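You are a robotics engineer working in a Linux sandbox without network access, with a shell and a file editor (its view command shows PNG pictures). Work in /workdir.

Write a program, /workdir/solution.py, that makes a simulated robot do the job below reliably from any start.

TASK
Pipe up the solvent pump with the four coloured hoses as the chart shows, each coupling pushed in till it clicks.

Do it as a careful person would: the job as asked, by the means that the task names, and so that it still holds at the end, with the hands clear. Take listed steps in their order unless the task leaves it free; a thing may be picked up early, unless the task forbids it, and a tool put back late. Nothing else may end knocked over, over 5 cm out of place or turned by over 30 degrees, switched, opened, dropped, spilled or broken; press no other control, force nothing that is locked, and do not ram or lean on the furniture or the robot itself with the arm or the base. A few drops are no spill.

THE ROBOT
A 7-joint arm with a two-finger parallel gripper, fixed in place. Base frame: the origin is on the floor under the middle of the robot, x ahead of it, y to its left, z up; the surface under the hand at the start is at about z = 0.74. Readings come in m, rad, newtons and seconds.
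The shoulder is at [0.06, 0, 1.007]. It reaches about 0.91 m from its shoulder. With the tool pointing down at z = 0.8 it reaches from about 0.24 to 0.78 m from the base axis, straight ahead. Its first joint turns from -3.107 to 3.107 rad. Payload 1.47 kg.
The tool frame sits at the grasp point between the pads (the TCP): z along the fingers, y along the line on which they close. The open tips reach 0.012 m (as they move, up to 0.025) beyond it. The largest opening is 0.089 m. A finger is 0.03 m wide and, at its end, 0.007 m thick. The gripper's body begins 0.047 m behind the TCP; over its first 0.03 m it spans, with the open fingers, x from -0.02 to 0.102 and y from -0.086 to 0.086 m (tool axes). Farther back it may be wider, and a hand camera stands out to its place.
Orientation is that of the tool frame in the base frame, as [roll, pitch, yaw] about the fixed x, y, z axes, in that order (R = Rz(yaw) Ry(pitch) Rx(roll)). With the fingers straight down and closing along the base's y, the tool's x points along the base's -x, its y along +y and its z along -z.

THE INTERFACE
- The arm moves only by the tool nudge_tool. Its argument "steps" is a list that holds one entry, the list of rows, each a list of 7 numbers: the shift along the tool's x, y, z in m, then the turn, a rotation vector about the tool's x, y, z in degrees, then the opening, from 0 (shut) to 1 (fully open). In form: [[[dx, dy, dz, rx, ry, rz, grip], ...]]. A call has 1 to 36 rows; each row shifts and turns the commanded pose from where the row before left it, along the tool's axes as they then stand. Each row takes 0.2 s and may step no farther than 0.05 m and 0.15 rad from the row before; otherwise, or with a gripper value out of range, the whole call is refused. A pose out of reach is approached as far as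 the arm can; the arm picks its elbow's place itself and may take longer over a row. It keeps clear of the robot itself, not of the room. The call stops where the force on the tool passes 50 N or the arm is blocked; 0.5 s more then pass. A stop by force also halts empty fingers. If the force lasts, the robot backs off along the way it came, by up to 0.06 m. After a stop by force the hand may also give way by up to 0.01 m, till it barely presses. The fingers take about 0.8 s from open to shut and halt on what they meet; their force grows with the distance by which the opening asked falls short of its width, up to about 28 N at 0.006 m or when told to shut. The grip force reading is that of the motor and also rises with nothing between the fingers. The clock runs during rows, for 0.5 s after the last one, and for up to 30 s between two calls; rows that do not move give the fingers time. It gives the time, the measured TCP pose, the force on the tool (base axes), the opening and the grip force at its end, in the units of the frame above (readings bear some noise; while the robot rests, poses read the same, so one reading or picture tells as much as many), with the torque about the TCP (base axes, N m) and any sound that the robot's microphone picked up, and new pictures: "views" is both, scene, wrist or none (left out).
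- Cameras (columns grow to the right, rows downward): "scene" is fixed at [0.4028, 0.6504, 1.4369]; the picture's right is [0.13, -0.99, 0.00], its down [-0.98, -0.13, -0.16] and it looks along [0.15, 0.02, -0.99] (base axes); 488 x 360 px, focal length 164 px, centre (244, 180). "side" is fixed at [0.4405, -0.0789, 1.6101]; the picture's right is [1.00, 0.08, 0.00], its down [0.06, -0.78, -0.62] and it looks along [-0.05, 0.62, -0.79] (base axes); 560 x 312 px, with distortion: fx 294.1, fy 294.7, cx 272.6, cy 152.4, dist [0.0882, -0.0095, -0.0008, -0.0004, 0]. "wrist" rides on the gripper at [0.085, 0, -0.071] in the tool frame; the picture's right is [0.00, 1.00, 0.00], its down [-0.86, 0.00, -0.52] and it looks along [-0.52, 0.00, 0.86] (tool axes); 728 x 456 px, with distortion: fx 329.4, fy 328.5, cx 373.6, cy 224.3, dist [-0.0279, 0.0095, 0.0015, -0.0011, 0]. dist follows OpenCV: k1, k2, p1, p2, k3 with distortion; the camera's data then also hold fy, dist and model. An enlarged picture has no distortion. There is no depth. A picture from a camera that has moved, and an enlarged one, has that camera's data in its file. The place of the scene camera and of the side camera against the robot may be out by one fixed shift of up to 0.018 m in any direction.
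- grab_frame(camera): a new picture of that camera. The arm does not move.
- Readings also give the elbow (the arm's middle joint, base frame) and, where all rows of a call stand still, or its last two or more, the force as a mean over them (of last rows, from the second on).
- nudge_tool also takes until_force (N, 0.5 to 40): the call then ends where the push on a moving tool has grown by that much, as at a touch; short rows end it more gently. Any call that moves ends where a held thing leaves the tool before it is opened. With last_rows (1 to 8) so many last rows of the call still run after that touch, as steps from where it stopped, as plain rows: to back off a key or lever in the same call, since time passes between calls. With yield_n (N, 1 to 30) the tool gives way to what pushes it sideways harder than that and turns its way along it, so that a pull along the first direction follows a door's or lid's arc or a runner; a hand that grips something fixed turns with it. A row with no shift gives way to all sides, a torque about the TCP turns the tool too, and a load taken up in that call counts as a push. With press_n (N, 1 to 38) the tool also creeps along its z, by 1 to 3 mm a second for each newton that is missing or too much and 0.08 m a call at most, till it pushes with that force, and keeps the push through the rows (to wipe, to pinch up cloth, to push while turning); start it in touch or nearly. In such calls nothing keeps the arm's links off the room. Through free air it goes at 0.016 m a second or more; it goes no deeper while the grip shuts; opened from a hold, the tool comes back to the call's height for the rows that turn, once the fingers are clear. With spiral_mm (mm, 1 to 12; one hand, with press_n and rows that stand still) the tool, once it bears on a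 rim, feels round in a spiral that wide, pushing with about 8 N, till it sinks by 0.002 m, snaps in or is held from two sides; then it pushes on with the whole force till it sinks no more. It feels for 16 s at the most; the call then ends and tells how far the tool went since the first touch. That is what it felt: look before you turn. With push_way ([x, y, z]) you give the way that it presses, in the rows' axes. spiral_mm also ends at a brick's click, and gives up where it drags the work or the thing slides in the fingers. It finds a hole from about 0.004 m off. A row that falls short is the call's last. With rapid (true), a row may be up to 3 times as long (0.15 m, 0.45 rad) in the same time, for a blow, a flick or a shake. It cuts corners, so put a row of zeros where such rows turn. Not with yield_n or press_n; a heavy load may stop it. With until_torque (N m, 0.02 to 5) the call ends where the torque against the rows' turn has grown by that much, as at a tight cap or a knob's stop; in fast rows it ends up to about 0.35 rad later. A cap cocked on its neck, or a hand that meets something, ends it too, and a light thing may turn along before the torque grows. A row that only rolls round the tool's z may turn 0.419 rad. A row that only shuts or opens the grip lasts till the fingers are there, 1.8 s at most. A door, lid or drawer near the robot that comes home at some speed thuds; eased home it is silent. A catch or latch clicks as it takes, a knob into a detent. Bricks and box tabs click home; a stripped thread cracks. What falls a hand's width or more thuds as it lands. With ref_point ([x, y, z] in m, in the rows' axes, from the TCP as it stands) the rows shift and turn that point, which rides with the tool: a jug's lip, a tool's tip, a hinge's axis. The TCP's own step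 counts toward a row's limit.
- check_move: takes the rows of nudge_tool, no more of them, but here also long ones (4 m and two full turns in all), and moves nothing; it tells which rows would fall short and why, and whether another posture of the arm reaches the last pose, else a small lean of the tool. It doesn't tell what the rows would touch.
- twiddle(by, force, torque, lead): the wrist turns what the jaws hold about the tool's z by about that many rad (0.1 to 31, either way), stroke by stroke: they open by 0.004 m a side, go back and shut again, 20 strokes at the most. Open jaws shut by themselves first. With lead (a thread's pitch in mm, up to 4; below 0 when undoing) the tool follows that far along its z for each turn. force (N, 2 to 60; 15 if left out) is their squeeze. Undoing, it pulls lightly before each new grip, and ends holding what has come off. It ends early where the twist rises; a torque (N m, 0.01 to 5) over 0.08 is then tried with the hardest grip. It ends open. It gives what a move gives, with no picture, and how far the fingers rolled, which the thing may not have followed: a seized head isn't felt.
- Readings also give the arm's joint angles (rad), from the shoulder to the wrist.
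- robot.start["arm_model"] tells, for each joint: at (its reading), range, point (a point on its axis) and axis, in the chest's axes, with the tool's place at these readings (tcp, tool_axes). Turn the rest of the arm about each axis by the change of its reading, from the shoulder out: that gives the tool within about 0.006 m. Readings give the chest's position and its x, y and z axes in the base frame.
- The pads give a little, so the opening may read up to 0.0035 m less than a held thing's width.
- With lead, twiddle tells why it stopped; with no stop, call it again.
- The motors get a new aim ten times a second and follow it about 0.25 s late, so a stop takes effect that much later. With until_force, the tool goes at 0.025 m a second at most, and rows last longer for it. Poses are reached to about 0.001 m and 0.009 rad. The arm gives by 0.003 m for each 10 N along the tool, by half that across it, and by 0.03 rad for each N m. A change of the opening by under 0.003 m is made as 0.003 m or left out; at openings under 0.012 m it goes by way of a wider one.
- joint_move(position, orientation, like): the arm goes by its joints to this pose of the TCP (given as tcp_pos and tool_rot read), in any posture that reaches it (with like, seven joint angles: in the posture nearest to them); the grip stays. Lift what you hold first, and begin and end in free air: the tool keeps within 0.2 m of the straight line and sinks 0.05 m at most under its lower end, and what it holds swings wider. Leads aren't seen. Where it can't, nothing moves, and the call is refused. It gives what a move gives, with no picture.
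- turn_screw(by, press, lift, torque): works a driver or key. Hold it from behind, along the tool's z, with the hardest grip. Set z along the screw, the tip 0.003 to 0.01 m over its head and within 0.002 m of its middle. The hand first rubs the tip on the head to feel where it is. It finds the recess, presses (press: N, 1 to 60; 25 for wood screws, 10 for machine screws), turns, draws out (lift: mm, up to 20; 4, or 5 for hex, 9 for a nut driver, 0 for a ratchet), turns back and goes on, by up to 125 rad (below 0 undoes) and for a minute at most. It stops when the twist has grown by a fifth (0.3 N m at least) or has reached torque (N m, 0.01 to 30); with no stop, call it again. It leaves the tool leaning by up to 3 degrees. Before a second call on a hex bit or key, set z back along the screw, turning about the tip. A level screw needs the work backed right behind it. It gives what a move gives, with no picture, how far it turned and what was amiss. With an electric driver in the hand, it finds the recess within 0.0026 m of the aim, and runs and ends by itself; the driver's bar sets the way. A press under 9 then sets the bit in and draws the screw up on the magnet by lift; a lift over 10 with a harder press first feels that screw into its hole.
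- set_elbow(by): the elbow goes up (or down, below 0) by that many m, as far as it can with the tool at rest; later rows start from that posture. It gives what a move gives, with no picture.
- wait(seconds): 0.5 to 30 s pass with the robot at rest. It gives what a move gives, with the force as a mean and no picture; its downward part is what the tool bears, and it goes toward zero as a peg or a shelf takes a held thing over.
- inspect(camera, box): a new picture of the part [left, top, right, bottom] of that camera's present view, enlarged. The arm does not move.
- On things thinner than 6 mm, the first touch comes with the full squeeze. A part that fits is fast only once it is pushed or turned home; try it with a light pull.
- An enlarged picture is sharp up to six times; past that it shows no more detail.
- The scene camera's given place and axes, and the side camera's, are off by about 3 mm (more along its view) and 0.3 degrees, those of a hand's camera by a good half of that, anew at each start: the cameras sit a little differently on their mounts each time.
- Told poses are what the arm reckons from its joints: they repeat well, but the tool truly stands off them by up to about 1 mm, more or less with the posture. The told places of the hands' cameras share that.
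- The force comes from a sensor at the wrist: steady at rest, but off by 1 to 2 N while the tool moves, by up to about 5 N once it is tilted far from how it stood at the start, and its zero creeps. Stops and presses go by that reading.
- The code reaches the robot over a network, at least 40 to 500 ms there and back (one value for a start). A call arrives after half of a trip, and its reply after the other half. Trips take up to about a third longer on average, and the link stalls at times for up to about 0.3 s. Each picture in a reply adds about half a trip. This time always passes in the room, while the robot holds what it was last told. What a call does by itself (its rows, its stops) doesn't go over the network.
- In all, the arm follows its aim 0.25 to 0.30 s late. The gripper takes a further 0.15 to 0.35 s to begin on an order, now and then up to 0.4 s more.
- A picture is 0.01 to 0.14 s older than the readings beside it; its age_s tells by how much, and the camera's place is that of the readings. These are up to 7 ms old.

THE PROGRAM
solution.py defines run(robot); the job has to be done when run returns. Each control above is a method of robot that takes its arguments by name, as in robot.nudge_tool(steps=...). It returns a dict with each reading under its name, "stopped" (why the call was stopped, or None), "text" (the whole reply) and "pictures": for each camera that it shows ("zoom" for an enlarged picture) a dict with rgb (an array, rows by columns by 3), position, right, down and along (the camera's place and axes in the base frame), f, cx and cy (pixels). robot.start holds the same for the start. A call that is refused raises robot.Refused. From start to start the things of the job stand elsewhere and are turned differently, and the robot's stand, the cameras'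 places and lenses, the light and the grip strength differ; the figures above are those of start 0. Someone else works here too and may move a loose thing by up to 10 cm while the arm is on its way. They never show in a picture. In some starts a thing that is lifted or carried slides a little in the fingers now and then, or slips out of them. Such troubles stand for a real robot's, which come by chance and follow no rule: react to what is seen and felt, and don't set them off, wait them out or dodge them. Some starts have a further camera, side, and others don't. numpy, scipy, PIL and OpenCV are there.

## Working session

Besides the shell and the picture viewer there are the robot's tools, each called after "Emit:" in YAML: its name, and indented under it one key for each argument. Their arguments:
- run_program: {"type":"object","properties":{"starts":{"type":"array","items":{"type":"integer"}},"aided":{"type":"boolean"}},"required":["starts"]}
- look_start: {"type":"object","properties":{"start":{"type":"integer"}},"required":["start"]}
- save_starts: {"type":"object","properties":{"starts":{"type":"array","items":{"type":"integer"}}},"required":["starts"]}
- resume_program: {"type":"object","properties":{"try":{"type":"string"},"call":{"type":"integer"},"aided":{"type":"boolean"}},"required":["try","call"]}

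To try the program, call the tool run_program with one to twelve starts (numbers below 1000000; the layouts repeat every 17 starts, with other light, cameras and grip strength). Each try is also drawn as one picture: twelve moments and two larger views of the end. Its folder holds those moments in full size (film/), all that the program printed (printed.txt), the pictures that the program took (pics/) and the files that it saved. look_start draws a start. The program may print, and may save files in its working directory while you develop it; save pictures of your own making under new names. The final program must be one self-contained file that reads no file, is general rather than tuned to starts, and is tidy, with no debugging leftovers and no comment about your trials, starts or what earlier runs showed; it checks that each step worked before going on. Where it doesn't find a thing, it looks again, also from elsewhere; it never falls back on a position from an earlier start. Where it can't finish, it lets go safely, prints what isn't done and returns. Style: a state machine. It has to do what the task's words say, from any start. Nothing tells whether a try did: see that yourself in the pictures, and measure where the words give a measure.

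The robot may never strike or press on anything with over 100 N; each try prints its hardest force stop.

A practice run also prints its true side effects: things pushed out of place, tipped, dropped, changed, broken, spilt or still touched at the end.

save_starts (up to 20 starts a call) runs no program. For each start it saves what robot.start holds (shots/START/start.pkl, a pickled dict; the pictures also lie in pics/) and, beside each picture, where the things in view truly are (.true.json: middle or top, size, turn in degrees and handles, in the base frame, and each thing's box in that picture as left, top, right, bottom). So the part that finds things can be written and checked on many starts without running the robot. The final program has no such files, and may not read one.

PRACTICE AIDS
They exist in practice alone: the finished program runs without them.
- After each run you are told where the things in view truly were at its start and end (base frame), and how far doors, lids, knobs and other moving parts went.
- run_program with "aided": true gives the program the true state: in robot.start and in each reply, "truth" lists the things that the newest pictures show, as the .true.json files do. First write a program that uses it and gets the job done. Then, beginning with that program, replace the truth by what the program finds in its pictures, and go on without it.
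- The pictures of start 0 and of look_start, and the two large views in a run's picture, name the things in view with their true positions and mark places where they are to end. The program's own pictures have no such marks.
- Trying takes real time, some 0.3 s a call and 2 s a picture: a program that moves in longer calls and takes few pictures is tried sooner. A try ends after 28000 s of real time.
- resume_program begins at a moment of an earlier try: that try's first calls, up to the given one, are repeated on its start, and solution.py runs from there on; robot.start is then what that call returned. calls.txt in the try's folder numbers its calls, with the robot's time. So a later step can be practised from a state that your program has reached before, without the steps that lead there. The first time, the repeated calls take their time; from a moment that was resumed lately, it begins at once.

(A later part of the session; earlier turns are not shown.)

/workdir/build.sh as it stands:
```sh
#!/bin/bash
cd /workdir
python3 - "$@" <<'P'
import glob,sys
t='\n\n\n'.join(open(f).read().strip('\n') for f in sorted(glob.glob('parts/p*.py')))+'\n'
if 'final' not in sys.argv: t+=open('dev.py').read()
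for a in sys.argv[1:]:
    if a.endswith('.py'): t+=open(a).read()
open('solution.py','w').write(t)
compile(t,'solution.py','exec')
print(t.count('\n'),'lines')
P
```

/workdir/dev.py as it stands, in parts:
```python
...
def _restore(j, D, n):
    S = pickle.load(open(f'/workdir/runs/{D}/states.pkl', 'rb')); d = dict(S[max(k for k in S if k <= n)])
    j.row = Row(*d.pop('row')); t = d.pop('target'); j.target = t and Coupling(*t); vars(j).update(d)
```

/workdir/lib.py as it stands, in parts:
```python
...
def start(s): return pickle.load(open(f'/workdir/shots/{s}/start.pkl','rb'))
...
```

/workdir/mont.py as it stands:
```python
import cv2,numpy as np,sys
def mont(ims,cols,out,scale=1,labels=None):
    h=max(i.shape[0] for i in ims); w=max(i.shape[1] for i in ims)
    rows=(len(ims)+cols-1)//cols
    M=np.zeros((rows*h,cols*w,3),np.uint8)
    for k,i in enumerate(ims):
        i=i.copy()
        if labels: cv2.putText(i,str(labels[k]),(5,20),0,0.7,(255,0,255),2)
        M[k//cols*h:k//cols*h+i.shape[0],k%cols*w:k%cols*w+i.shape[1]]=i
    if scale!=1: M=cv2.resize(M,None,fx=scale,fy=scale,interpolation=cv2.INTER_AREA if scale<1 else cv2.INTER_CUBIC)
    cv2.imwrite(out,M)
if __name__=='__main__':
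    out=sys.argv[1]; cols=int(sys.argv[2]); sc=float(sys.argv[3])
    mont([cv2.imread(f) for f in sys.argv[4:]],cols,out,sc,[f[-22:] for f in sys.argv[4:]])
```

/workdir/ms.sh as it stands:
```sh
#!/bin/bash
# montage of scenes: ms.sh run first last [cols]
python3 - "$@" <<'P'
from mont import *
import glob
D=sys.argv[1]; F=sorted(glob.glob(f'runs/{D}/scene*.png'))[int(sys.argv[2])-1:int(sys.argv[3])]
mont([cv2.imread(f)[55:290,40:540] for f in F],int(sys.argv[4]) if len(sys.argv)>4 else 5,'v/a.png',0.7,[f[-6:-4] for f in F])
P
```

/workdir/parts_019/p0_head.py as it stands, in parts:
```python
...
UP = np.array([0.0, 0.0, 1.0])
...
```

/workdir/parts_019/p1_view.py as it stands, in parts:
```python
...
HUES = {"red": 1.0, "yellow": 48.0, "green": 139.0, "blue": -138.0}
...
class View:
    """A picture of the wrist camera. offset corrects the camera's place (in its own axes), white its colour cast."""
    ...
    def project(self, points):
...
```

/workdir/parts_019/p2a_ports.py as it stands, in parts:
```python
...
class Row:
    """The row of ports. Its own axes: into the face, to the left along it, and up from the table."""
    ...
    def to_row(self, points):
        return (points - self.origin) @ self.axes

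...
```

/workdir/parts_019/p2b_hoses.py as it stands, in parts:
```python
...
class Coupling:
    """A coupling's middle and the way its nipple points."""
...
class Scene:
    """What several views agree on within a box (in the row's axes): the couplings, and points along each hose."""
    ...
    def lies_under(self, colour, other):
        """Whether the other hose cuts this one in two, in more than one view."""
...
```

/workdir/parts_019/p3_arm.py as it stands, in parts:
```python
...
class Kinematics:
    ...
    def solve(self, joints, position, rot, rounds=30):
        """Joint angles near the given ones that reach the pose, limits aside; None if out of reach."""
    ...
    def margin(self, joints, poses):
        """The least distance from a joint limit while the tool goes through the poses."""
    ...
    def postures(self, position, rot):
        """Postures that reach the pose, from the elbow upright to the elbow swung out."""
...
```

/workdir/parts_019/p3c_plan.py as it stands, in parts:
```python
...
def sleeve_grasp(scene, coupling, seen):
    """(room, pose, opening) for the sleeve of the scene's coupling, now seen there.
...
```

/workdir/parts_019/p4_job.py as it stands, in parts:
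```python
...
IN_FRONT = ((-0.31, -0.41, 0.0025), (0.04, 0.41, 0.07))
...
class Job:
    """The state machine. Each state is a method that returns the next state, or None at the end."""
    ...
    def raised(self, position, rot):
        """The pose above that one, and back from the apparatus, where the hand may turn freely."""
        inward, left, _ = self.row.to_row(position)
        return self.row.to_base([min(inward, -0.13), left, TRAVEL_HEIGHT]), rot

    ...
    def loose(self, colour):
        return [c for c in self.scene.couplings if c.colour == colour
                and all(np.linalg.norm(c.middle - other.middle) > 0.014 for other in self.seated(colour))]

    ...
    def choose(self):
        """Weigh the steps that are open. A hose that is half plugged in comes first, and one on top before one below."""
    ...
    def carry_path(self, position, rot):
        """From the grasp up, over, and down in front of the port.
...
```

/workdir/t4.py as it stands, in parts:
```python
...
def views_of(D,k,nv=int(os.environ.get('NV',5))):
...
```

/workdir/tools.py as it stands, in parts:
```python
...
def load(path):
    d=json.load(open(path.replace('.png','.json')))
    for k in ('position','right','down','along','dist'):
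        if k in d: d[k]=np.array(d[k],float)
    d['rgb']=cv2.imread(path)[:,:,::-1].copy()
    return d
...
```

View /workdir/v/a.png

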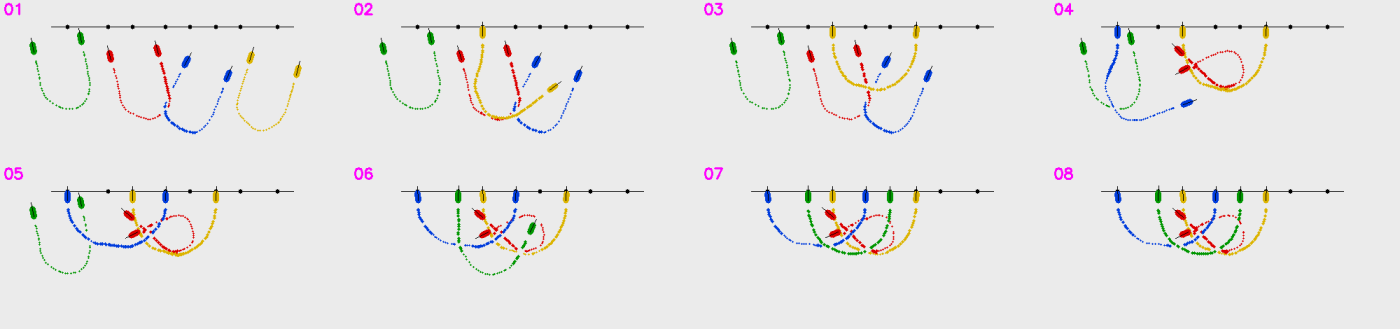

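```bash
cd /workdir && ls runs/019_start50/film; cat > x_tmp.py <<'P'
def DEV_BEGIN(j):
    _restore(j, '019_start50', 373)
    for cam in ('side','scene','wrist'):
        try:
            r = j.robot.grab_frame(camera=cam)
            p = r['pictures'][cam]
            cv2.imwrite(f'my_{cam}.png', p['rgb'][..., ::-1])
            if cam != 'wrist':
                v = View(p); px = v.project(np.array([j.arm.position + [0,0,0.03]]))[0]
                r = j.robot.inspect(camera=cam, box=[int(px[0]-45), int(px[1]-35), int(px[0]+45), int(px[1]+35)])
                cv2.imwrite(f'my_{cam}_z.png', r['pictures']['zoom']['rgb'][..., ::-1])
        except Exception as e: print(cam, e)
    return None
DEV_START=50
P
./build.sh x_tmp.py
```

```text
00_0s.png
01_53s.png
02_146s.png
03_241s.png
04_375s.png
05_726s.png
06_894s.png
07_1235s.png
08_1523s.png
09_1876s.png
10_2558s.png
11_2746s.png
1473 lines
```

Emit:
resume_program:
  try: "019_start50"
  call: 373

```text
start 50: the program ran to its end; ended at 814 s after 6 calls; force stops 0; side effects: none; picture: runs/020_start50/film.png
truly, at the start (base frame, m): green hose middle [0.525, 0.318, 0.743]; green coupling middle [0.603, 0.389, 0.747], turned -78.0 degrees; green coupling middle [0.625, 0.287, 0.747], turned -78.0 degrees; red hose middle [0.504, 0.152, 0.745]; red coupling middle [0.587, 0.224, 0.747], turned -75.0 degrees; red coupling middle [0.598, 0.123, 0.748], turned -75.0 degrees; blue hose middle [0.477, 0.052, 0.746]; blue coupling middle [0.575, 0.061, 0.747], turned -117.0 degrees; blue coupling middle [0.545, -0.028, 0.747], turned -112.0 degrees; yellow hose middle [0.483, -0.101, 0.743]; yellow coupling middle [0.585, -0.077, 0.747], turned -107.0 degrees; yellow coupling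 middle [0.555, -0.177, 0.747], turned -107.0 degrees
truly, at the end (base frame, m): green hose middle [0.555, 0.14, 0.759]; green coupling middle [0.638, 0.228, 0.77], turned -90.0 degrees; green coupling middle [0.638, 0.053, 0.77], turned -90.0 degrees; red hose middle [0.564, 0.098, 0.747]; red coupling middle [0.56, 0.171, 0.749], turned -152.0 degrees; red coupling middle [0.599, 0.181, 0.748], turned 137.0 degrees; blue hose middle [0.563, 0.211, 0.755]; blue coupling middle [0.638, 0.315, 0.77], turned -88.0 degrees; blue coupling middle [0.638, 0.105, 0.77], turned -92.0 degrees; yellow hose middle [0.556, 0.086, 0.756]; yellow coupling middle [0.638, 0.175, 0.77], turned -88.0 degrees; yellow coupling middle [0.638, -0.003, 0.77], turned -91.0 degrees
```

```bash
cd /workdir && ./build.sh; ls runs/020_start50; python3 - <<'P'
from mont import *
import glob
F=sorted(glob.glob('runs/020_start50/my_*.png'))
print(F)
ims=[cv2.resize(cv2.imread(f),(600,420)) for f in F]
mont(ims,3,'v/a.png',1,[f.split('/')[-1] for f in F])
P
```

```text
1459 lines
calls.txt
film
film.png
log.txt
moves.txt
my_scene.png
my_scene_z.png
my_side.png
my_side_z.png
my_wrist.png
pics
printed.txt
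solution.py
['runs/020_start50/my_scene.png', 'runs/020_start50/my_scene_z.png', 'runs/020_start50/my_side.png', 'runs/020_start50/my_side_z.png', 'runs/020_start50/my_wrist.png']
```

View /workdir/v/a.png

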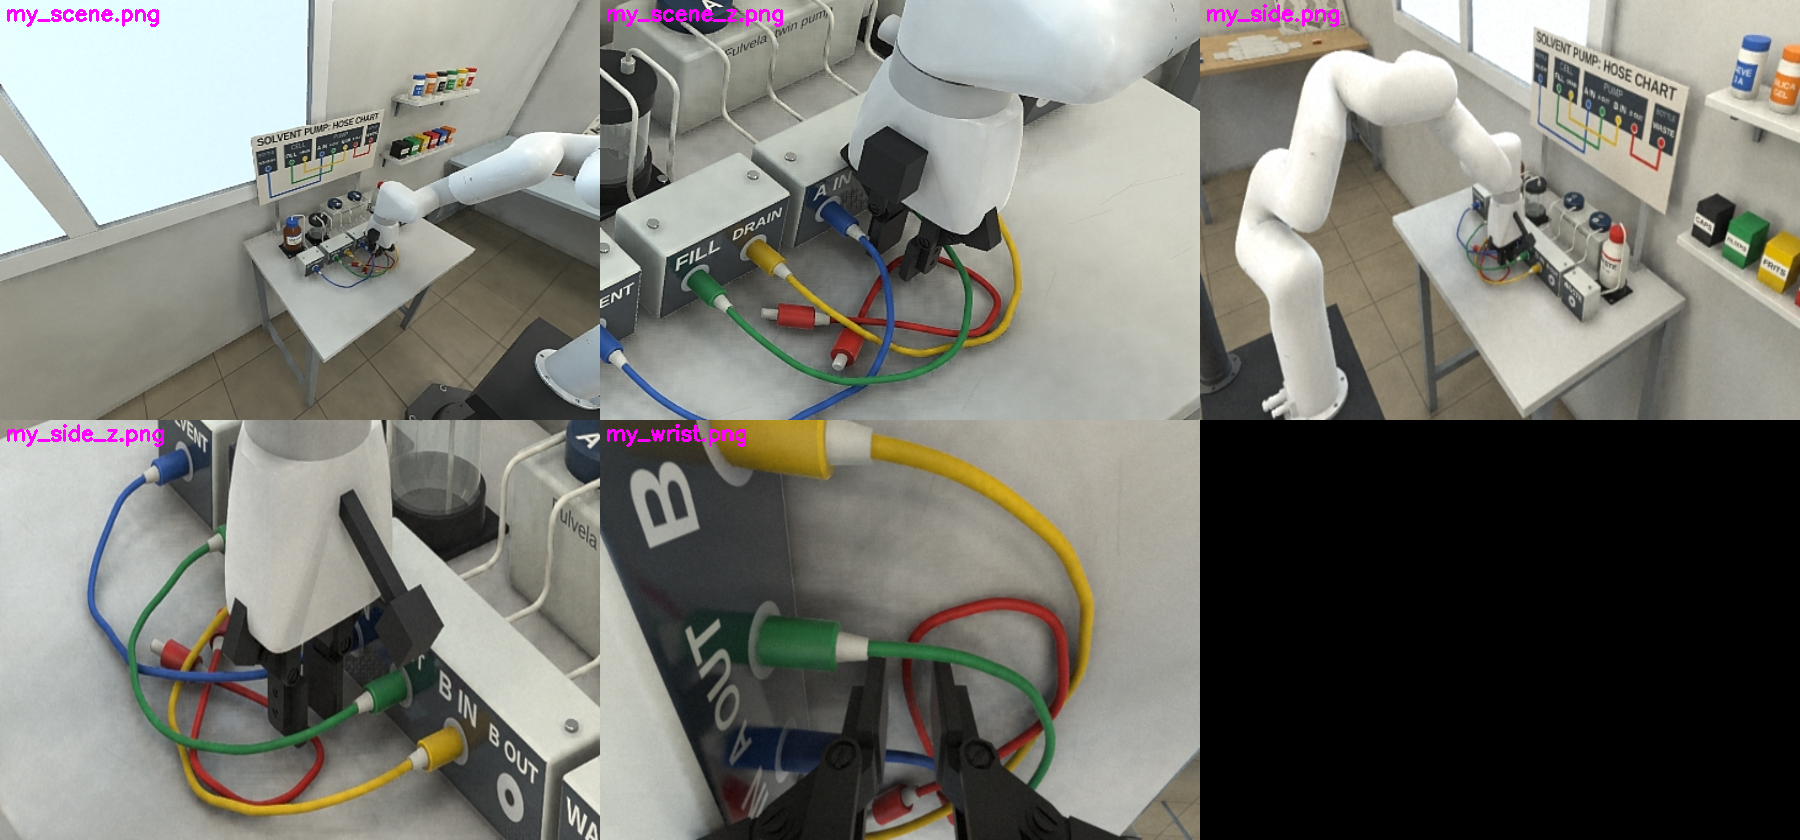

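View /workdir/runs/020_start50/film.png

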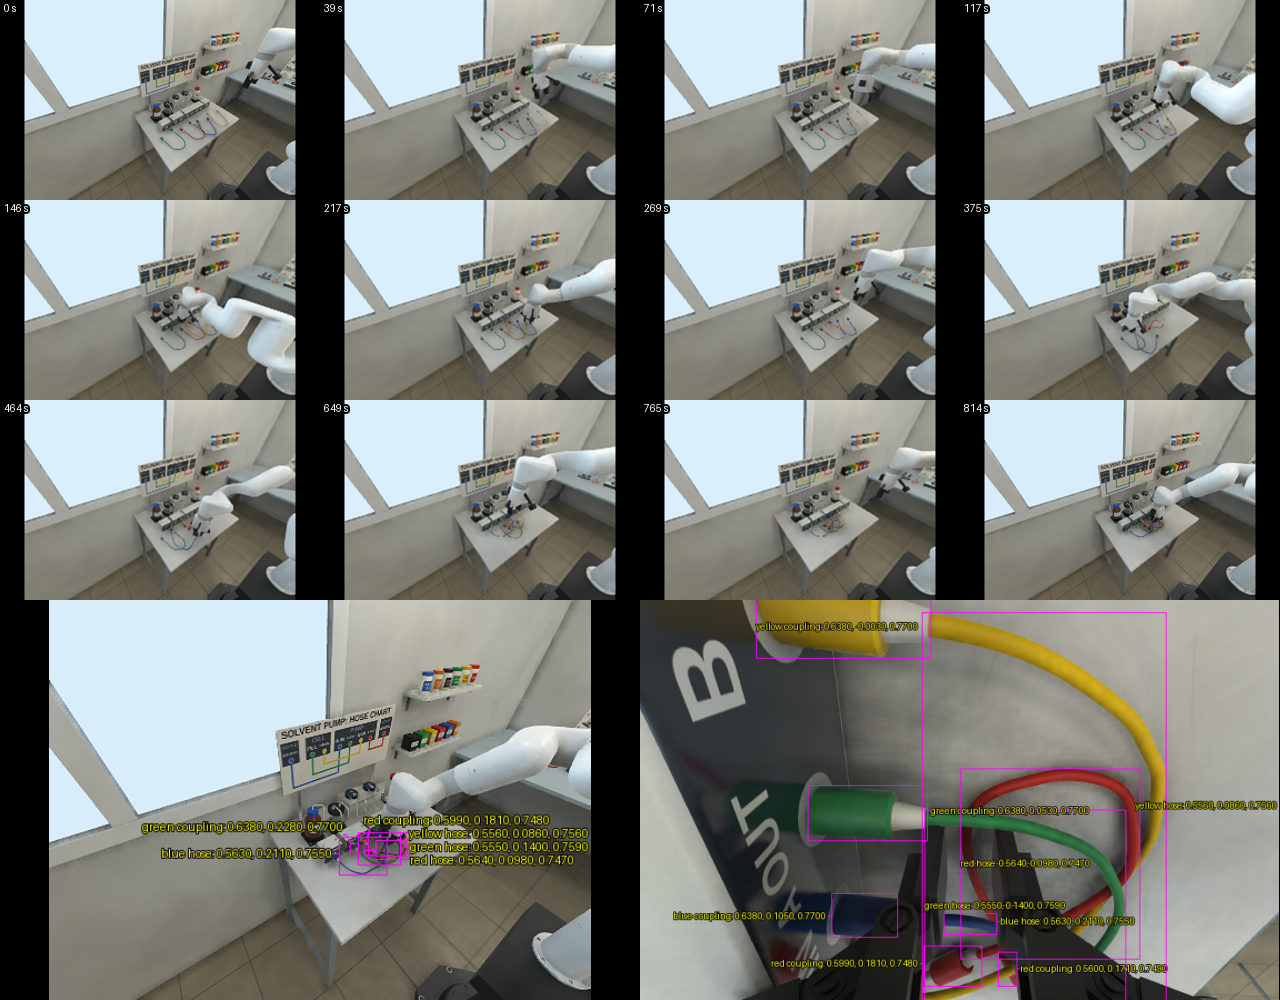

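```bash
cd /workdir && grep -E "^(35[4-9]|36[0-3]|46[4-9]|47[0-6]|50[89]|51[0-6]) " runs/019_start60/moves.txt | cut -c1-300 | sed 's/{.position.*//' ; ./ms.sh 019_start60 2 25 6
```

```text
354 nudge_tool 854.1 [0.2575, 0.1198, 0.8851] [-3.141, -0.028, -1.961] [0.2, -0.5, -0.3] 0.0324 [2.135, 2.053, -2.171, 2.758, 1.157, 2.229, 1.335]  
356 nudge_tool 856.1 [0.3132, 0.1084, 0.8562] [3.138, -0.028, -1.934] [-0.1, -0.5, -0.4] 0.0324 [2.075, 1.855, -1.969, 2.7, 1.3, 1.993, 1.302]  
358 nudge_tool 859.6 [0.3152, 0.1078, 0.8105] [3.14, -0.005, -1.939] [-0.3, -0.2, -0.4] 0.0324 [2.121, 2.035, -1.803, 2.765, 1.534, 2.086, 1.339]  
359 nudge_tool 860.7 [0.3149, 0.108, 0.8095] [3.14, -0.004, -1.939] [-0.3, -0.2, -0.6] 0.0324 [2.122, 2.035, -1.799, 2.766, 1.538, 2.084, 1.34]  
360 nudge_tool 865.9 [0.315, 0.1077, 0.8063] [3.14, -0.004, -1.939] [-0.2, -0.6, -0.3] 0.0324 [2.126, 2.054, -1.787, 2.77, 1.557, 2.096, 1.344]  
361 nudge_tool 869.2 [0.3151, 0.1076, 0.8665] [3.14, -0.004, -1.939] [0.1, -0.1, -0.6] 0.0324 [2.087, 1.761, -1.998, 2.702, 1.255, 1.923, 1.309]  
362 nudge_tool 876.0 [0.3146, 0.1076, 1.0086] [3.14, -0.004, -1.939] [0.0, -0.1, -0.4] 0.0605 [1.923, 1.515, -2.37, 2.403, 0.883, 2.028, 1.269]  
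363 nudge_tool 879.0 [0.2981, 0.2396, 1.0376] [-3.138, 0.004, -3.142] [-0.2, -0.2, -0.7] 0.0885 [1.78, 1.751, -2.525, 2.121, 1.129, 2.457, 2.681]  
464 nudge_tool 1118.7 [0.299, -0.2599, 1.0089] [-3.129, -0.002, -3.142] [-0.5, 0.1, -0.5] 0.0889 [-0.826, -0.428, 0.003, 2.335, -0.009, 1.225, 2.321]  
465 joint_move 1120.5 [0.2887, -0.1793, 1.0087] [2.709, 0.053, -2.888] [0.0, 0.0, -0.4] 0.0889 [-0.19, -0.414, -0.572, 2.253, 0.07, 1.569, 2.176]  
466 joint_move 1122.3 [0.2782, -0.0976, 1.0082] [2.218, -0.04, -2.533] [-0.1, 0.5, -1.4] 0.0889 [0.473, -0.147, -1.094, 2.114, 0.18, 1.969, 1.988]  
467 joint_move 1124.4 [0.2679, -0.0172, 1.0086] [2.201, -0.459, -2.203] [-0.4, 0.1, -0.7] 0.0889 [1.419, 0.386, -1.754, 2.115, 0.204, 2.129, 1.89]  
468 nudge_tool 1128.6 [0.2472, 0.1367, 0.8874] [3.084, -0.044, -1.749] [0.1, -0.3, -0.3] 0.0218 [2.133, 2.049, -2.182, 2.705, 1.136, 2.29, 1.15]  
470 nudge_tool 1130.6 [0.3067, 0.1354, 0.8558] [3.14, -0.026, -1.724] [-0.1, -0.4, -0.8] 0.0218 [2.105, 1.979, -1.991, 2.681, 1.353, 2.112, 1.169]  
472 nudge_tool 1132.8 [0.3078, 0.1351, 0.8377] [-3.14, -0.028, -1.724] [-0.5, 0.1, -0.2] 0.0218 [2.131, 2.039, -1.927, 2.704, 1.433, 2.129, 1.189]  
473 nudge_tool 1134.1 [0.3075, 0.1353, 0.835] [-3.14, -0.028, -1.724] [-0.3, 0.1, 0.0] 0.0218 [2.138, 2.042, -1.916, 2.707, 1.442, 2.128, 1.194]  
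474 nudge_tool 1142.2 [0.3077, 0.1353, 0.8328] [-3.142, -0.037, -1.724] [-0.1, 0.1, -0.5] 0.0218 [2.143, 2.046, -1.906, 2.704, 1.445, 2.126, 1.199]  
475 nudge_tool 1145.5 [0.3076, 0.1352, 0.8924] [-3.14, -0.037, -1.724] [-0.3, 0.1, -0.6] 0.0218 [2.086, 1.829, -2.093, 2.621, 1.199, 2.033, 1.157]  
476 nudge_tool 1151.2 [0.3068, 0.1341, 1.0084] [-3.142, -0.037, -1.724] [-0.1, -0.2, -0.7] 0.0601 [1.988, 1.55, -2.358, 2.377, 0.894, 2.051, 1.141]  
508 nudge_tool 1221.9 [0.2983, -0.2566, 1.0099] [-3.131, -0.011, 3.133] [0.4, 0.2, 0.3] 0.0889 [0.824, 1.136, -2.182, 2.253, 0.838, 1.698, 1.529]  
509 joint_move 1223.4 [0.2967, -0.2078, 1.0098] [2.565, -0.215, -2.496] [-0.2, -0.8, -0.4] 0.0889 [0.682, 0.876, -1.817, 1.913, 0.428, 1.991, 1.173]  
510 joint_move 1225.5 [0.2958, -0.1593, 1.0094] [1.672, 0.206, -2.115] [-0.6, 0.5, -0.7] 0.0889 [0.127, 0.742, -0.894, 1.621, 0.017, 2.459, 0.82]  
511 nudge_tool 1230.7 [0.2895, 0.0111, 0.8854] [3.014, -0.206, 1.892] [0.1, 0.2, -0.7] 0.0199 [1.36, 2.056, -2.243, 2.8, 1.229, 2.466, 3.063]  
512 nudge_tool 1231.7 [0.2893, 0.0097, 0.8849] [3.013, -0.209, 1.892] [-0.2, 0.2, -0.5] 0.0199 [1.356, 2.051, -2.241, 2.8, 1.225, 2.463, 3.056]  
513 nudge_tool 1232.8 [0.2892, 0.0101, 0.8839] [3.013, -0.209, 1.894] [0.0, 0.3, -0.5] 0.0199 [1.358, 2.054, -2.236, 2.803, 1.23, 2.464, 3.058]  
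514 nudge_tool 1234.1 [0.2889, 0.0088, 0.8828] [3.019, -0.215, 1.892] [0.3, -0.3, -0.4] 0.0199 [1.354, 2.049, -2.227, 2.798, 1.229, 2.463, 3.051]  
515 nudge_tool 1235.3 [0.2884, 0.0077, 0.8816] [3.025, -0.206, 1.882] [0.4, -0.2, -0.1] 0.0199 [1.358, 2.059, -2.225, 2.801, 1.232, 2.463, 3.063]  
516 nudge_tool 1238.6 [0.2881, 0.0076, 0.9416] [3.025, -0.206, 1.882] [0.1, -0.1, -0.6] 0.0199 [1.304, 1.834, -2.396, 2.669, 1.016, 2.382, 3.028]  
```

View /workdir/v/a.png

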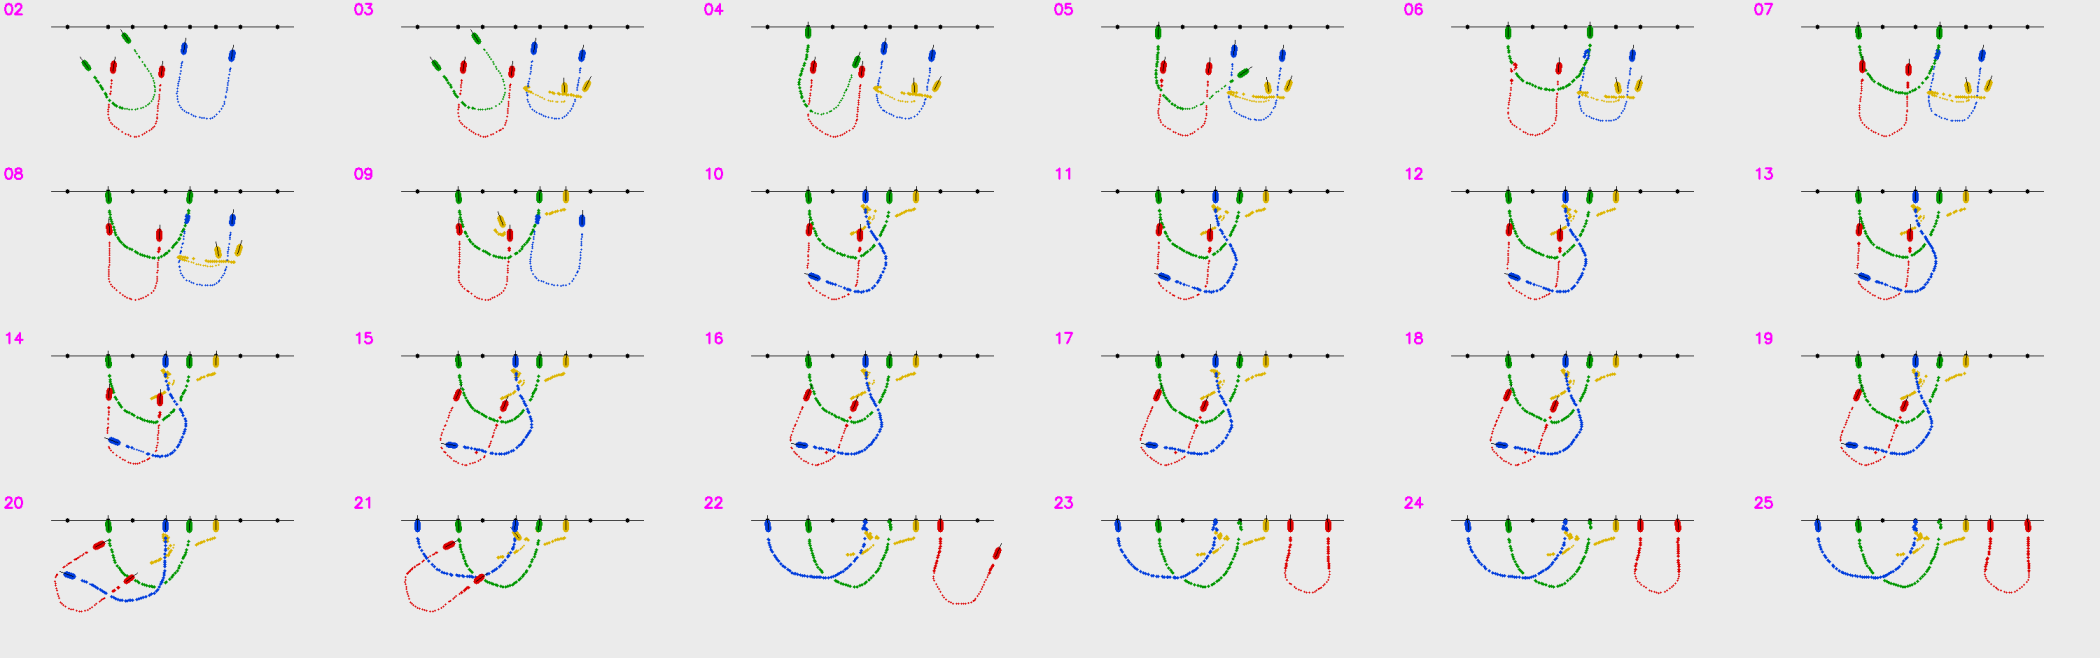

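```bash
cd /workdir && cat t4.py; cat lib.py; cat t7.py; cat mont.py; nproc; free -g | head -2
```

```text
# offline replay of surveys: python3 t4.py run k...
from lib import *
import time,re
def views_of(D,k,nv=int(os.environ.get('NV',5))):
    rv,off,white,plugged,n=pickle.load(open(f'{D}/scene{k:02d}.pkl','rb'))[:5]
    W=[f for f in sorted(glob.glob(D+'/pics/*wrist.png'),key=lambda f:int(os.path.basename(f).split('_')[0]))]
    calls=[l.split() for l in open(D+'/calls.txt')]
    cnt=1+sum(1 for c in calls if c and c[0].isdigit() and int(c[0])<=n and c[3]=='grab_frame')
    W=W[cnt-nv:cnt]
    V=[]
    for f in W:
        p=load(f); v=View(p,off,white)
        R=np.array([-0.8556*v.axes[1]-0.5176*v.axes[2],v.axes[0],-0.5176*v.axes[1]+0.8556*v.axes[2]]).T
        P=p['position']-R@[.085,0,-.07]
        for side in (1,-1):
            c=finger_corners(.0887,side)*[1.05,1,1]
            for a in range(0,len(c)-4,4): v.hide(P+c[a:a+8]@R.T)
        V.append(v)
    return Row(*rv),V
def desc(row,c): return f"{c.colour}{(row.to_row(c.middle)*1000).round().astype(int).tolist()}h{np.degrees(wrap(c.heading-row.heading)):.0f}p{np.degrees(c.pitch):.0f}"
if __name__=='__main__':
    D=sys.argv[1]; ims=[]
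    for k in map(int,sys.argv[2:]):
        row,V=views_of(D,k); t=time.time()
        sc=Scene(row,V,(-.33,-.42,.0025),(.04,.42,.07))
        print(k,round(time.time()-t,1),{c:len(p) for c,p in sc.hoses.items()})
        for c in sc.couplings:
            r=sleeve_grasp(sc,c,c)
            print('  ',desc(row,c),'room',round(r[0]*1000,1),r[2],'z',round((r[1][0][2]-c.middle[2])*1000,1))
        ims+=[draw_scene(sc,res=.0012),V[1].rgb[:300,:,::-1].clip(0,255).astype(np.uint8)]
    mont(ims,2,'v/a.png')
import glob,pickle,json,sys
from itertools import product,permutations,combinations
from scipy.ndimage import map_coordinates,gaussian_filter1d
import os
for _f in sorted(glob.glob(os.path.dirname(os.path.abspath(__file__))+'/parts/p[0-3]*.py')): exec(compile(open(_f).read(),_f,'exec'))
from tools import load
from mont import mont
np.set_printoptions(suppress=True,linewidth=200)
def start(s): return pickle.load(open(f'/workdir/shots/{s}/start.pkl','rb'))
def R_of(r): return Rotation.from_euler('xyz',r['tool_rot']).as_matrix()
def hide_fingers(v,P,R,opening):
    tip=0.012+0.0135*np.sqrt(max(0,1-(opening/0.0887)**2))
    for s in (1,-1):
        for lo,hi in [((-.017,-.001,-.02),(.017,.010,tip+.001)),((-.017,-.001,-.047),(.017,.018,tip-.015)),((-.017,-.001,-.05),(.017,.04,tip-.035))]:
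            c=box_corners(lo,hi)+[0,opening/2,0]
            v.hide(P+(c*[1,s,1])@R.T)
def survey(s):
    O,yaw,log=pickle.load(open(f'/workdir/runs/009_start{s}/log.pkl','rb'))
    offs=[camera_offset(View(p),P,R,.0888) for p,t,P,R in log]
    off=np.median([o for o in offs if o is not None],0)
    V=[]
    for p,t,P,R in log:
        v=View(p,off); hide_fingers(v,P,R,.0888); V.append(v)
    return V,log,offs
def white_of(v,row):
    g=np.mgrid[-0.2:-0.03:0.005,-0.22:0.22:0.005,0:1].reshape(3,-1).T
    px=v.project(row.to_base(g)); ok=sample(v.open,px,0)>0
    c=np.array([sample(v.rgb[...,k],px[ok]) for k in range(3)]).T
    w=np.median(c/c.mean(1,keepdims=True),0); return w
def draw_scene(sc,truth=None,res=0.001):
    W,H=int(.86/res),int(.47/res); im=np.full((H,W,3),235,np.uint8)
    px=lambda P:(lambda L:np.c_[(0.43-L[:,1])/res,(0.14-L[:,0])/res].astype(int))(sc.row.to_row(np.reshape(P,(-1,3))))
    col={'red':(0,0,220),'green':(0,150,0),'blue':(220,60,0),'yellow':(0,180,220)}
    cv2.line(im,(int(.18/res),int(.14/res)),(int(.68/res),int(.14/res)),(0,0,0),1)
    for k in range(8): cv2.circle(im,tuple(px(sc.row.port(k))[0]),4,(0,0,0),-1)
    for c,P in sc.hoses.items():
        for q,p in zip(px(P),P): cv2.circle(im,tuple(q),2,col[c],-1 if p[2]-sc.row.table<.006 else 1)
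    for c in sc.couplings:
        a,b,d=px(c.at(np.array([-.012,.012,.0225]))); cv2.line(im,tuple(a),tuple(b),col[c.colour],int(.012/res)); cv2.line(im,tuple(a),tuple(d),(0,0,0),2)
    return im
def compare(cs,truth):
    out=[]
    for t in truth:
        if 'coupling' not in t['name']: continue
        own=[c for c in cs if c.colour in t['name']]
        c=min(own,key=lambda c:np.linalg.norm(c.middle-t['centre']),default=None)
        if c is None or np.linalg.norm(c.middle-t['centre'])>.015: out.append(f"MISS {t['name']} {t['centre']}"); continue
        out.append(f"{c.colour} {((c.middle-t['centre'])*1000).round(1)} h {np.degrees(wrap(c.heading-np.radians(t['yaw']+90))):.1f} p {np.degrees(c.pitch):.1f} tilt {t['tilt']} q {getattr(c,'quality',0):.2f}")
    return out
# posture margins of first-end carries for all layouts, from the true places
import json,time
from lib import *
exec(open('parts/p4_job.py').read())
class R: pass
for s in range(17):
    st=start(s); r=R(); r.start=st; j=Job(r); j.row=match_row(find_rings(j.first_view))
    j.chart={'red': [6, 7], 'yellow': [2, 5], 'green': [1, 4], 'blue': [0, 3]}
    T=json.load(open(f'shots/{s}/pics/000_scene.true.json')); T=T if isinstance(T,list) else T['things']
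    sc=Scene.__new__(Scene); sc.row=j.row; sc.hoses={c:np.zeros((0,3)) for c in HUES}
    sc.couplings=[Coupling(t['name'].split()[0],[*t['centre'],np.radians(t['yaw']+90),0]) for t in T if 'coupling' in t['name']]
    j.scene=sc; out=[]; t0=time.time()
    for c in sc.couplings:
        j.colour=c.colour; j.target=c; o=j.other_end(c)
        if o is None: continue
        j.port=j.chart[c.colour][0 if (c.middle-o.middle)@c.side>0 else 1]
        room,(p,rot),op=sleeve_grasp(sc,c,c)
        path=j.carry_path(p,rot); poses=[(p+.085*UP,rot),(p,rot)]+path
        m,q=j.arm.chain.best_posture([j.raised(*poses[0])]+poses)
        out.append(f"{c.colour[0]}{j.port}:{m:.2f}/{room*1000:.0f}")
    print(s,j.row.values.round(2),' '.join(out),round(time.time()-t0,1))
import cv2,numpy as np,sys
def mont(ims,cols,out,scale=1,labels=None):
    h=max(i.shape[0] for i in ims); w=max(i.shape[1] for i in ims)
    rows=(len(ims)+cols-1)//cols
    M=np.zeros((rows*h,cols*w,3),np.uint8)
    for k,i in enumerate(ims):
        i=i.copy()
        if labels: cv2.putText(i,str(labels[k]),(5,20),0,0.7,(255,0,255),2)
        M[k//cols*h:k//cols*h+i.shape[0],k%cols*w:k%cols*w+i.shape[1]]=i
    if scale!=1: M=cv2.resize(M,None,fx=scale,fy=scale,interpolation=cv2.INTER_AREA if scale<1 else cv2.INTER_CUBIC)
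    cv2.imwrite(out,M)
if __name__=='__main__':
    out=sys.argv[1]; cols=int(sys.argv[2]); sc=float(sys.argv[3])
    mont([cv2.imread(f) for f in sys.argv[4:]],cols,out,sc,[f[-22:] for f in sys.argv[4:]])
2
               total        used        free      shared  buff/cache   available
Mem:               3           0           3           0           0           3
```

```bash
cd /workdir && mkdir -p cache && cat > rp.py <<'P'
# decision replay: job(run, round) gives a Job with that survey's scene
from t4 import *
exec(compile(open('/workdir/parts/p4_job.py').read(),'p4_job.py','exec'))
CHART={'red': [6, 7], 'yellow': [2, 5], 'green': [1, 4], 'blue': [0, 3]}
def scene_of(D,k,views=False):
    f=f'cache/{D}_{k}.pkl'
    if not os.path.exists(f):
        row,V=views_of('runs/'+D,k); sc=Scene(row,V,*IN_FRONT)
        pickle.dump((row.values,[(c.colour,c.values) for c in sc.couplings],sc.hoses,{(a,b):sc.lies_under(a,b) for a in HUES for b in HUES if a!=b}),open(f,'wb'))
    rv,cs,hs,lu=pickle.load(open(f,'rb'))
    sc=Scene.__new__(Scene); sc.row=Row(*rv); sc.couplings=[Coupling(*c) for c in cs]; sc.hoses=hs; sc.lies_under=lambda a,b:lu[a,b]
    sc.views=views_of('runs/'+D,k)[1] if views else []
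    return sc
class _R: pass
def job(D,k,views=False):
    r=_R(); r.start=start(int(D.split('start')[1])%17); j=Job(r); j.scene=scene_of(D,k,views); j.row=j.scene.row; j.chart=CHART
    j.plugged=set(pickle.load(open(f'runs/{D}/scene{k:02d}.pkl','rb'))[3]); return j
def rounds(D): return range(1,len(glob.glob(f'runs/{D}/scene*.pkl'))+1)
def opts(j):
    j.choose(); return ' '.join(f"{o[2][0]}{'' if o[4] is None else o[4]}{o[1].__name__.split('_')[-1][:2]}:{o[0]:.1f}" for o in j.options)
def mm(row,p): return (row.to_row(p)*1000).round().astype(int).tolist()
if __name__=='__main__':
    for D in sys.argv[1:]:
        for k in rounds(D):
            if k<=25 and not (D=='019_start50' and k>8): scene_of(D,k)
P
(timeout 3000 python3 rp.py $(cd runs; ls -d 019_*) > c1.log 2>&1 &) ; (timeout 3000 python3 rp.py $(cd runs; ls -d 016_*) > c2.log 2>&1 &) ; sleep 240; ls cache | wc -l; cat c1.log c2.log
```

```text
54
```

```bash
cd /workdir && cat > t9.py <<'P'
from rp import *
for D,k,port in [('019_start60',10,0),('019_start60',15,0)]:
    j=job(D,k); j.colour='blue'; c=j.loose('blue')[0]; j.target=c; j.port=port
    room,(p,rot),op=sleeve_grasp(j.scene,c,c)
    aside = (p + 0.11 * UP - 0.06 * c.side * np.copysign(1, c.side @ j.row.inward), rot)
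    poses=[aside,(p+.085*UP,rot),(p,rot)]+j.carry_path(p,rot)
    poses=[j.raised(*poses[0])]+poses; ch=j.arm.chain
    print(ch.low,ch.high)
    for q in ch.postures(*poses[0]):
        print(q.round(2), round(ch.margin(q,poses),2))
        for P in poses[1:]:
            q=ch.solve(q,*P)
            if q is None: break
        print('     end',q is not None and q.round(2))
P
python3 t9.py; python3 - <<'P'
import pickle
s=pickle.load(open('/workdir/shots/9/start.pkl','rb'))
print(s['text'][:1500])
P
```

```text
[-3.05433 -2.02458 -3.05433 -0.05236 -3.05433 -1.65806 -3.05433] [3.05433 2.05949 3.05433 3.15905 3.05433 3.10669 3.05433]
[ 0.59 -0.85  0.01  2.59 -0.01  1.42  2.53] -0.61
     end [ 0.45  0.24  0.05  2.32 -0.02  0.58  3.66]
[ 1.3  -0.98 -0.47  2.57 -0.39  1.53  2.98] -0.27
     end [ 1.49  0.44 -0.98  2.29  0.6   0.68  3.21]
[-0.12 -0.99  0.48  2.57  0.37  1.52  2.07] -0.24
     end [-1.62 -0.46  2.13  2.29  0.63  0.7   3.19]
[ 2.78  1.12 -2.53  2.55  0.51  1.62  1.89] 0.07
     end [ 1.75  0.79 -1.29  2.25  1.01  0.94  2.95]
[-1.59  1.1   2.55  2.55 -0.52  1.64 -3.12] -0.15
     end [-0.59  0.52  1.09  2.28 -0.72  0.74 -2.13]
[ 2.62  1.22 -2.48  2.54  0.59  1.71  1.77] 0.19
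     end [ 1.81  1.06 -1.43  2.22  1.22  1.17  2.84]
[-1.43  1.2   2.49  2.54 -0.6   1.72 -3.  ] -0.04
     end [-0.77  0.87  1.34  2.24 -1.08  1.   -1.91]
[ 2.52  1.29 -2.45  2.53  0.65  1.78  1.69] 0.24
     end [ 1.83  1.24 -1.51  2.21  1.34  1.33  2.8 ]
[-1.33  1.27  2.46  2.52 -0.66  1.79 -2.92] 0.02
     end [-0.82  1.12  1.46  2.22 -1.26  1.22 -1.83]
[-3.05433 -2.02458 -3.05433 -0.05236 -3.05433 -1.65806 -3.05433] [3.05433 2.05949 3.05433 3.15905 3.05433 3.10669 3.05433]
[ 0.67 -0.85  0.01  2.59 -0.01  1.42  2.39] -0.61
     end [ 0.48  0.24  0.02  2.32 -0.01  0.58  3.65]
[ 1.37 -0.98 -0.46  2.57 -0.39  1.53  2.84] -0.26
     end [ 1.5   0.45 -0.99  2.29  0.61  0.69  3.2 ]
[-0.04 -0.99  0.48  2.57  0.37  1.52  1.93] -0.23
     end [-1.62 -0.46  2.13  2.29  0.63  0.69  3.19]
[ 2.85  1.12 -2.53  2.55  0.51  1.62  1.75] 0.08
     end [ 1.76  0.82 -1.31  2.24  1.03  0.96  2.93]
[-1.53  1.09  2.55  2.55 -0.52  1.63  3.02] -1.07
     end [-0.55  0.49  1.04  2.29 -0.67  0.71  4.12]
[ 2.7   1.22 -2.48  2.54  0.59  1.71  1.63] 0.19
     end [ 1.82  1.09 -1.44  2.22  1.24  1.19  2.83]
[-1.36  1.2   2.49  2.54 -0.61  1.72 -3.14] -0.16
     end [-0.76  0.84  1.32  2.24 -1.05  0.98 -1.92]
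[ 2.59  1.29 -2.45  2.53  0.65  1.78  1.55] 0.24
     end [ 1.83  1.26 -1.51  2.21  1.35  1.34  2.8 ]
[-1.25  1.27  2.46  2.52 -0.66  1.79 -3.06] -0.1
     end [-0.82  1.09  1.45  2.22 -1.24  1.2  -1.83]
time: 0.0
tcp_pos: [0.4356, -0.1564, 1.0351]
tool_rot: [3.142, 0.0, 3.141]
wrist_force: [0.0, 0.0, 0.0]
wrist_torque: [0.0, 0.0, 0.0]
opening: 0.0888
finger_force: 0.1
joint angles: [-0.73, -0.257, 0.298, 2.1, 0.077, 1.286, 2.679]
elbow: [0.051, 0.0288, 1.3029]
chest position: [0.0002, -0.0001, 1.0071]
chest axes: [[1.0, 0.0, 0.0], [0.0, 1.0, 0.0], [0.0, 0.0, 1.0]]
```

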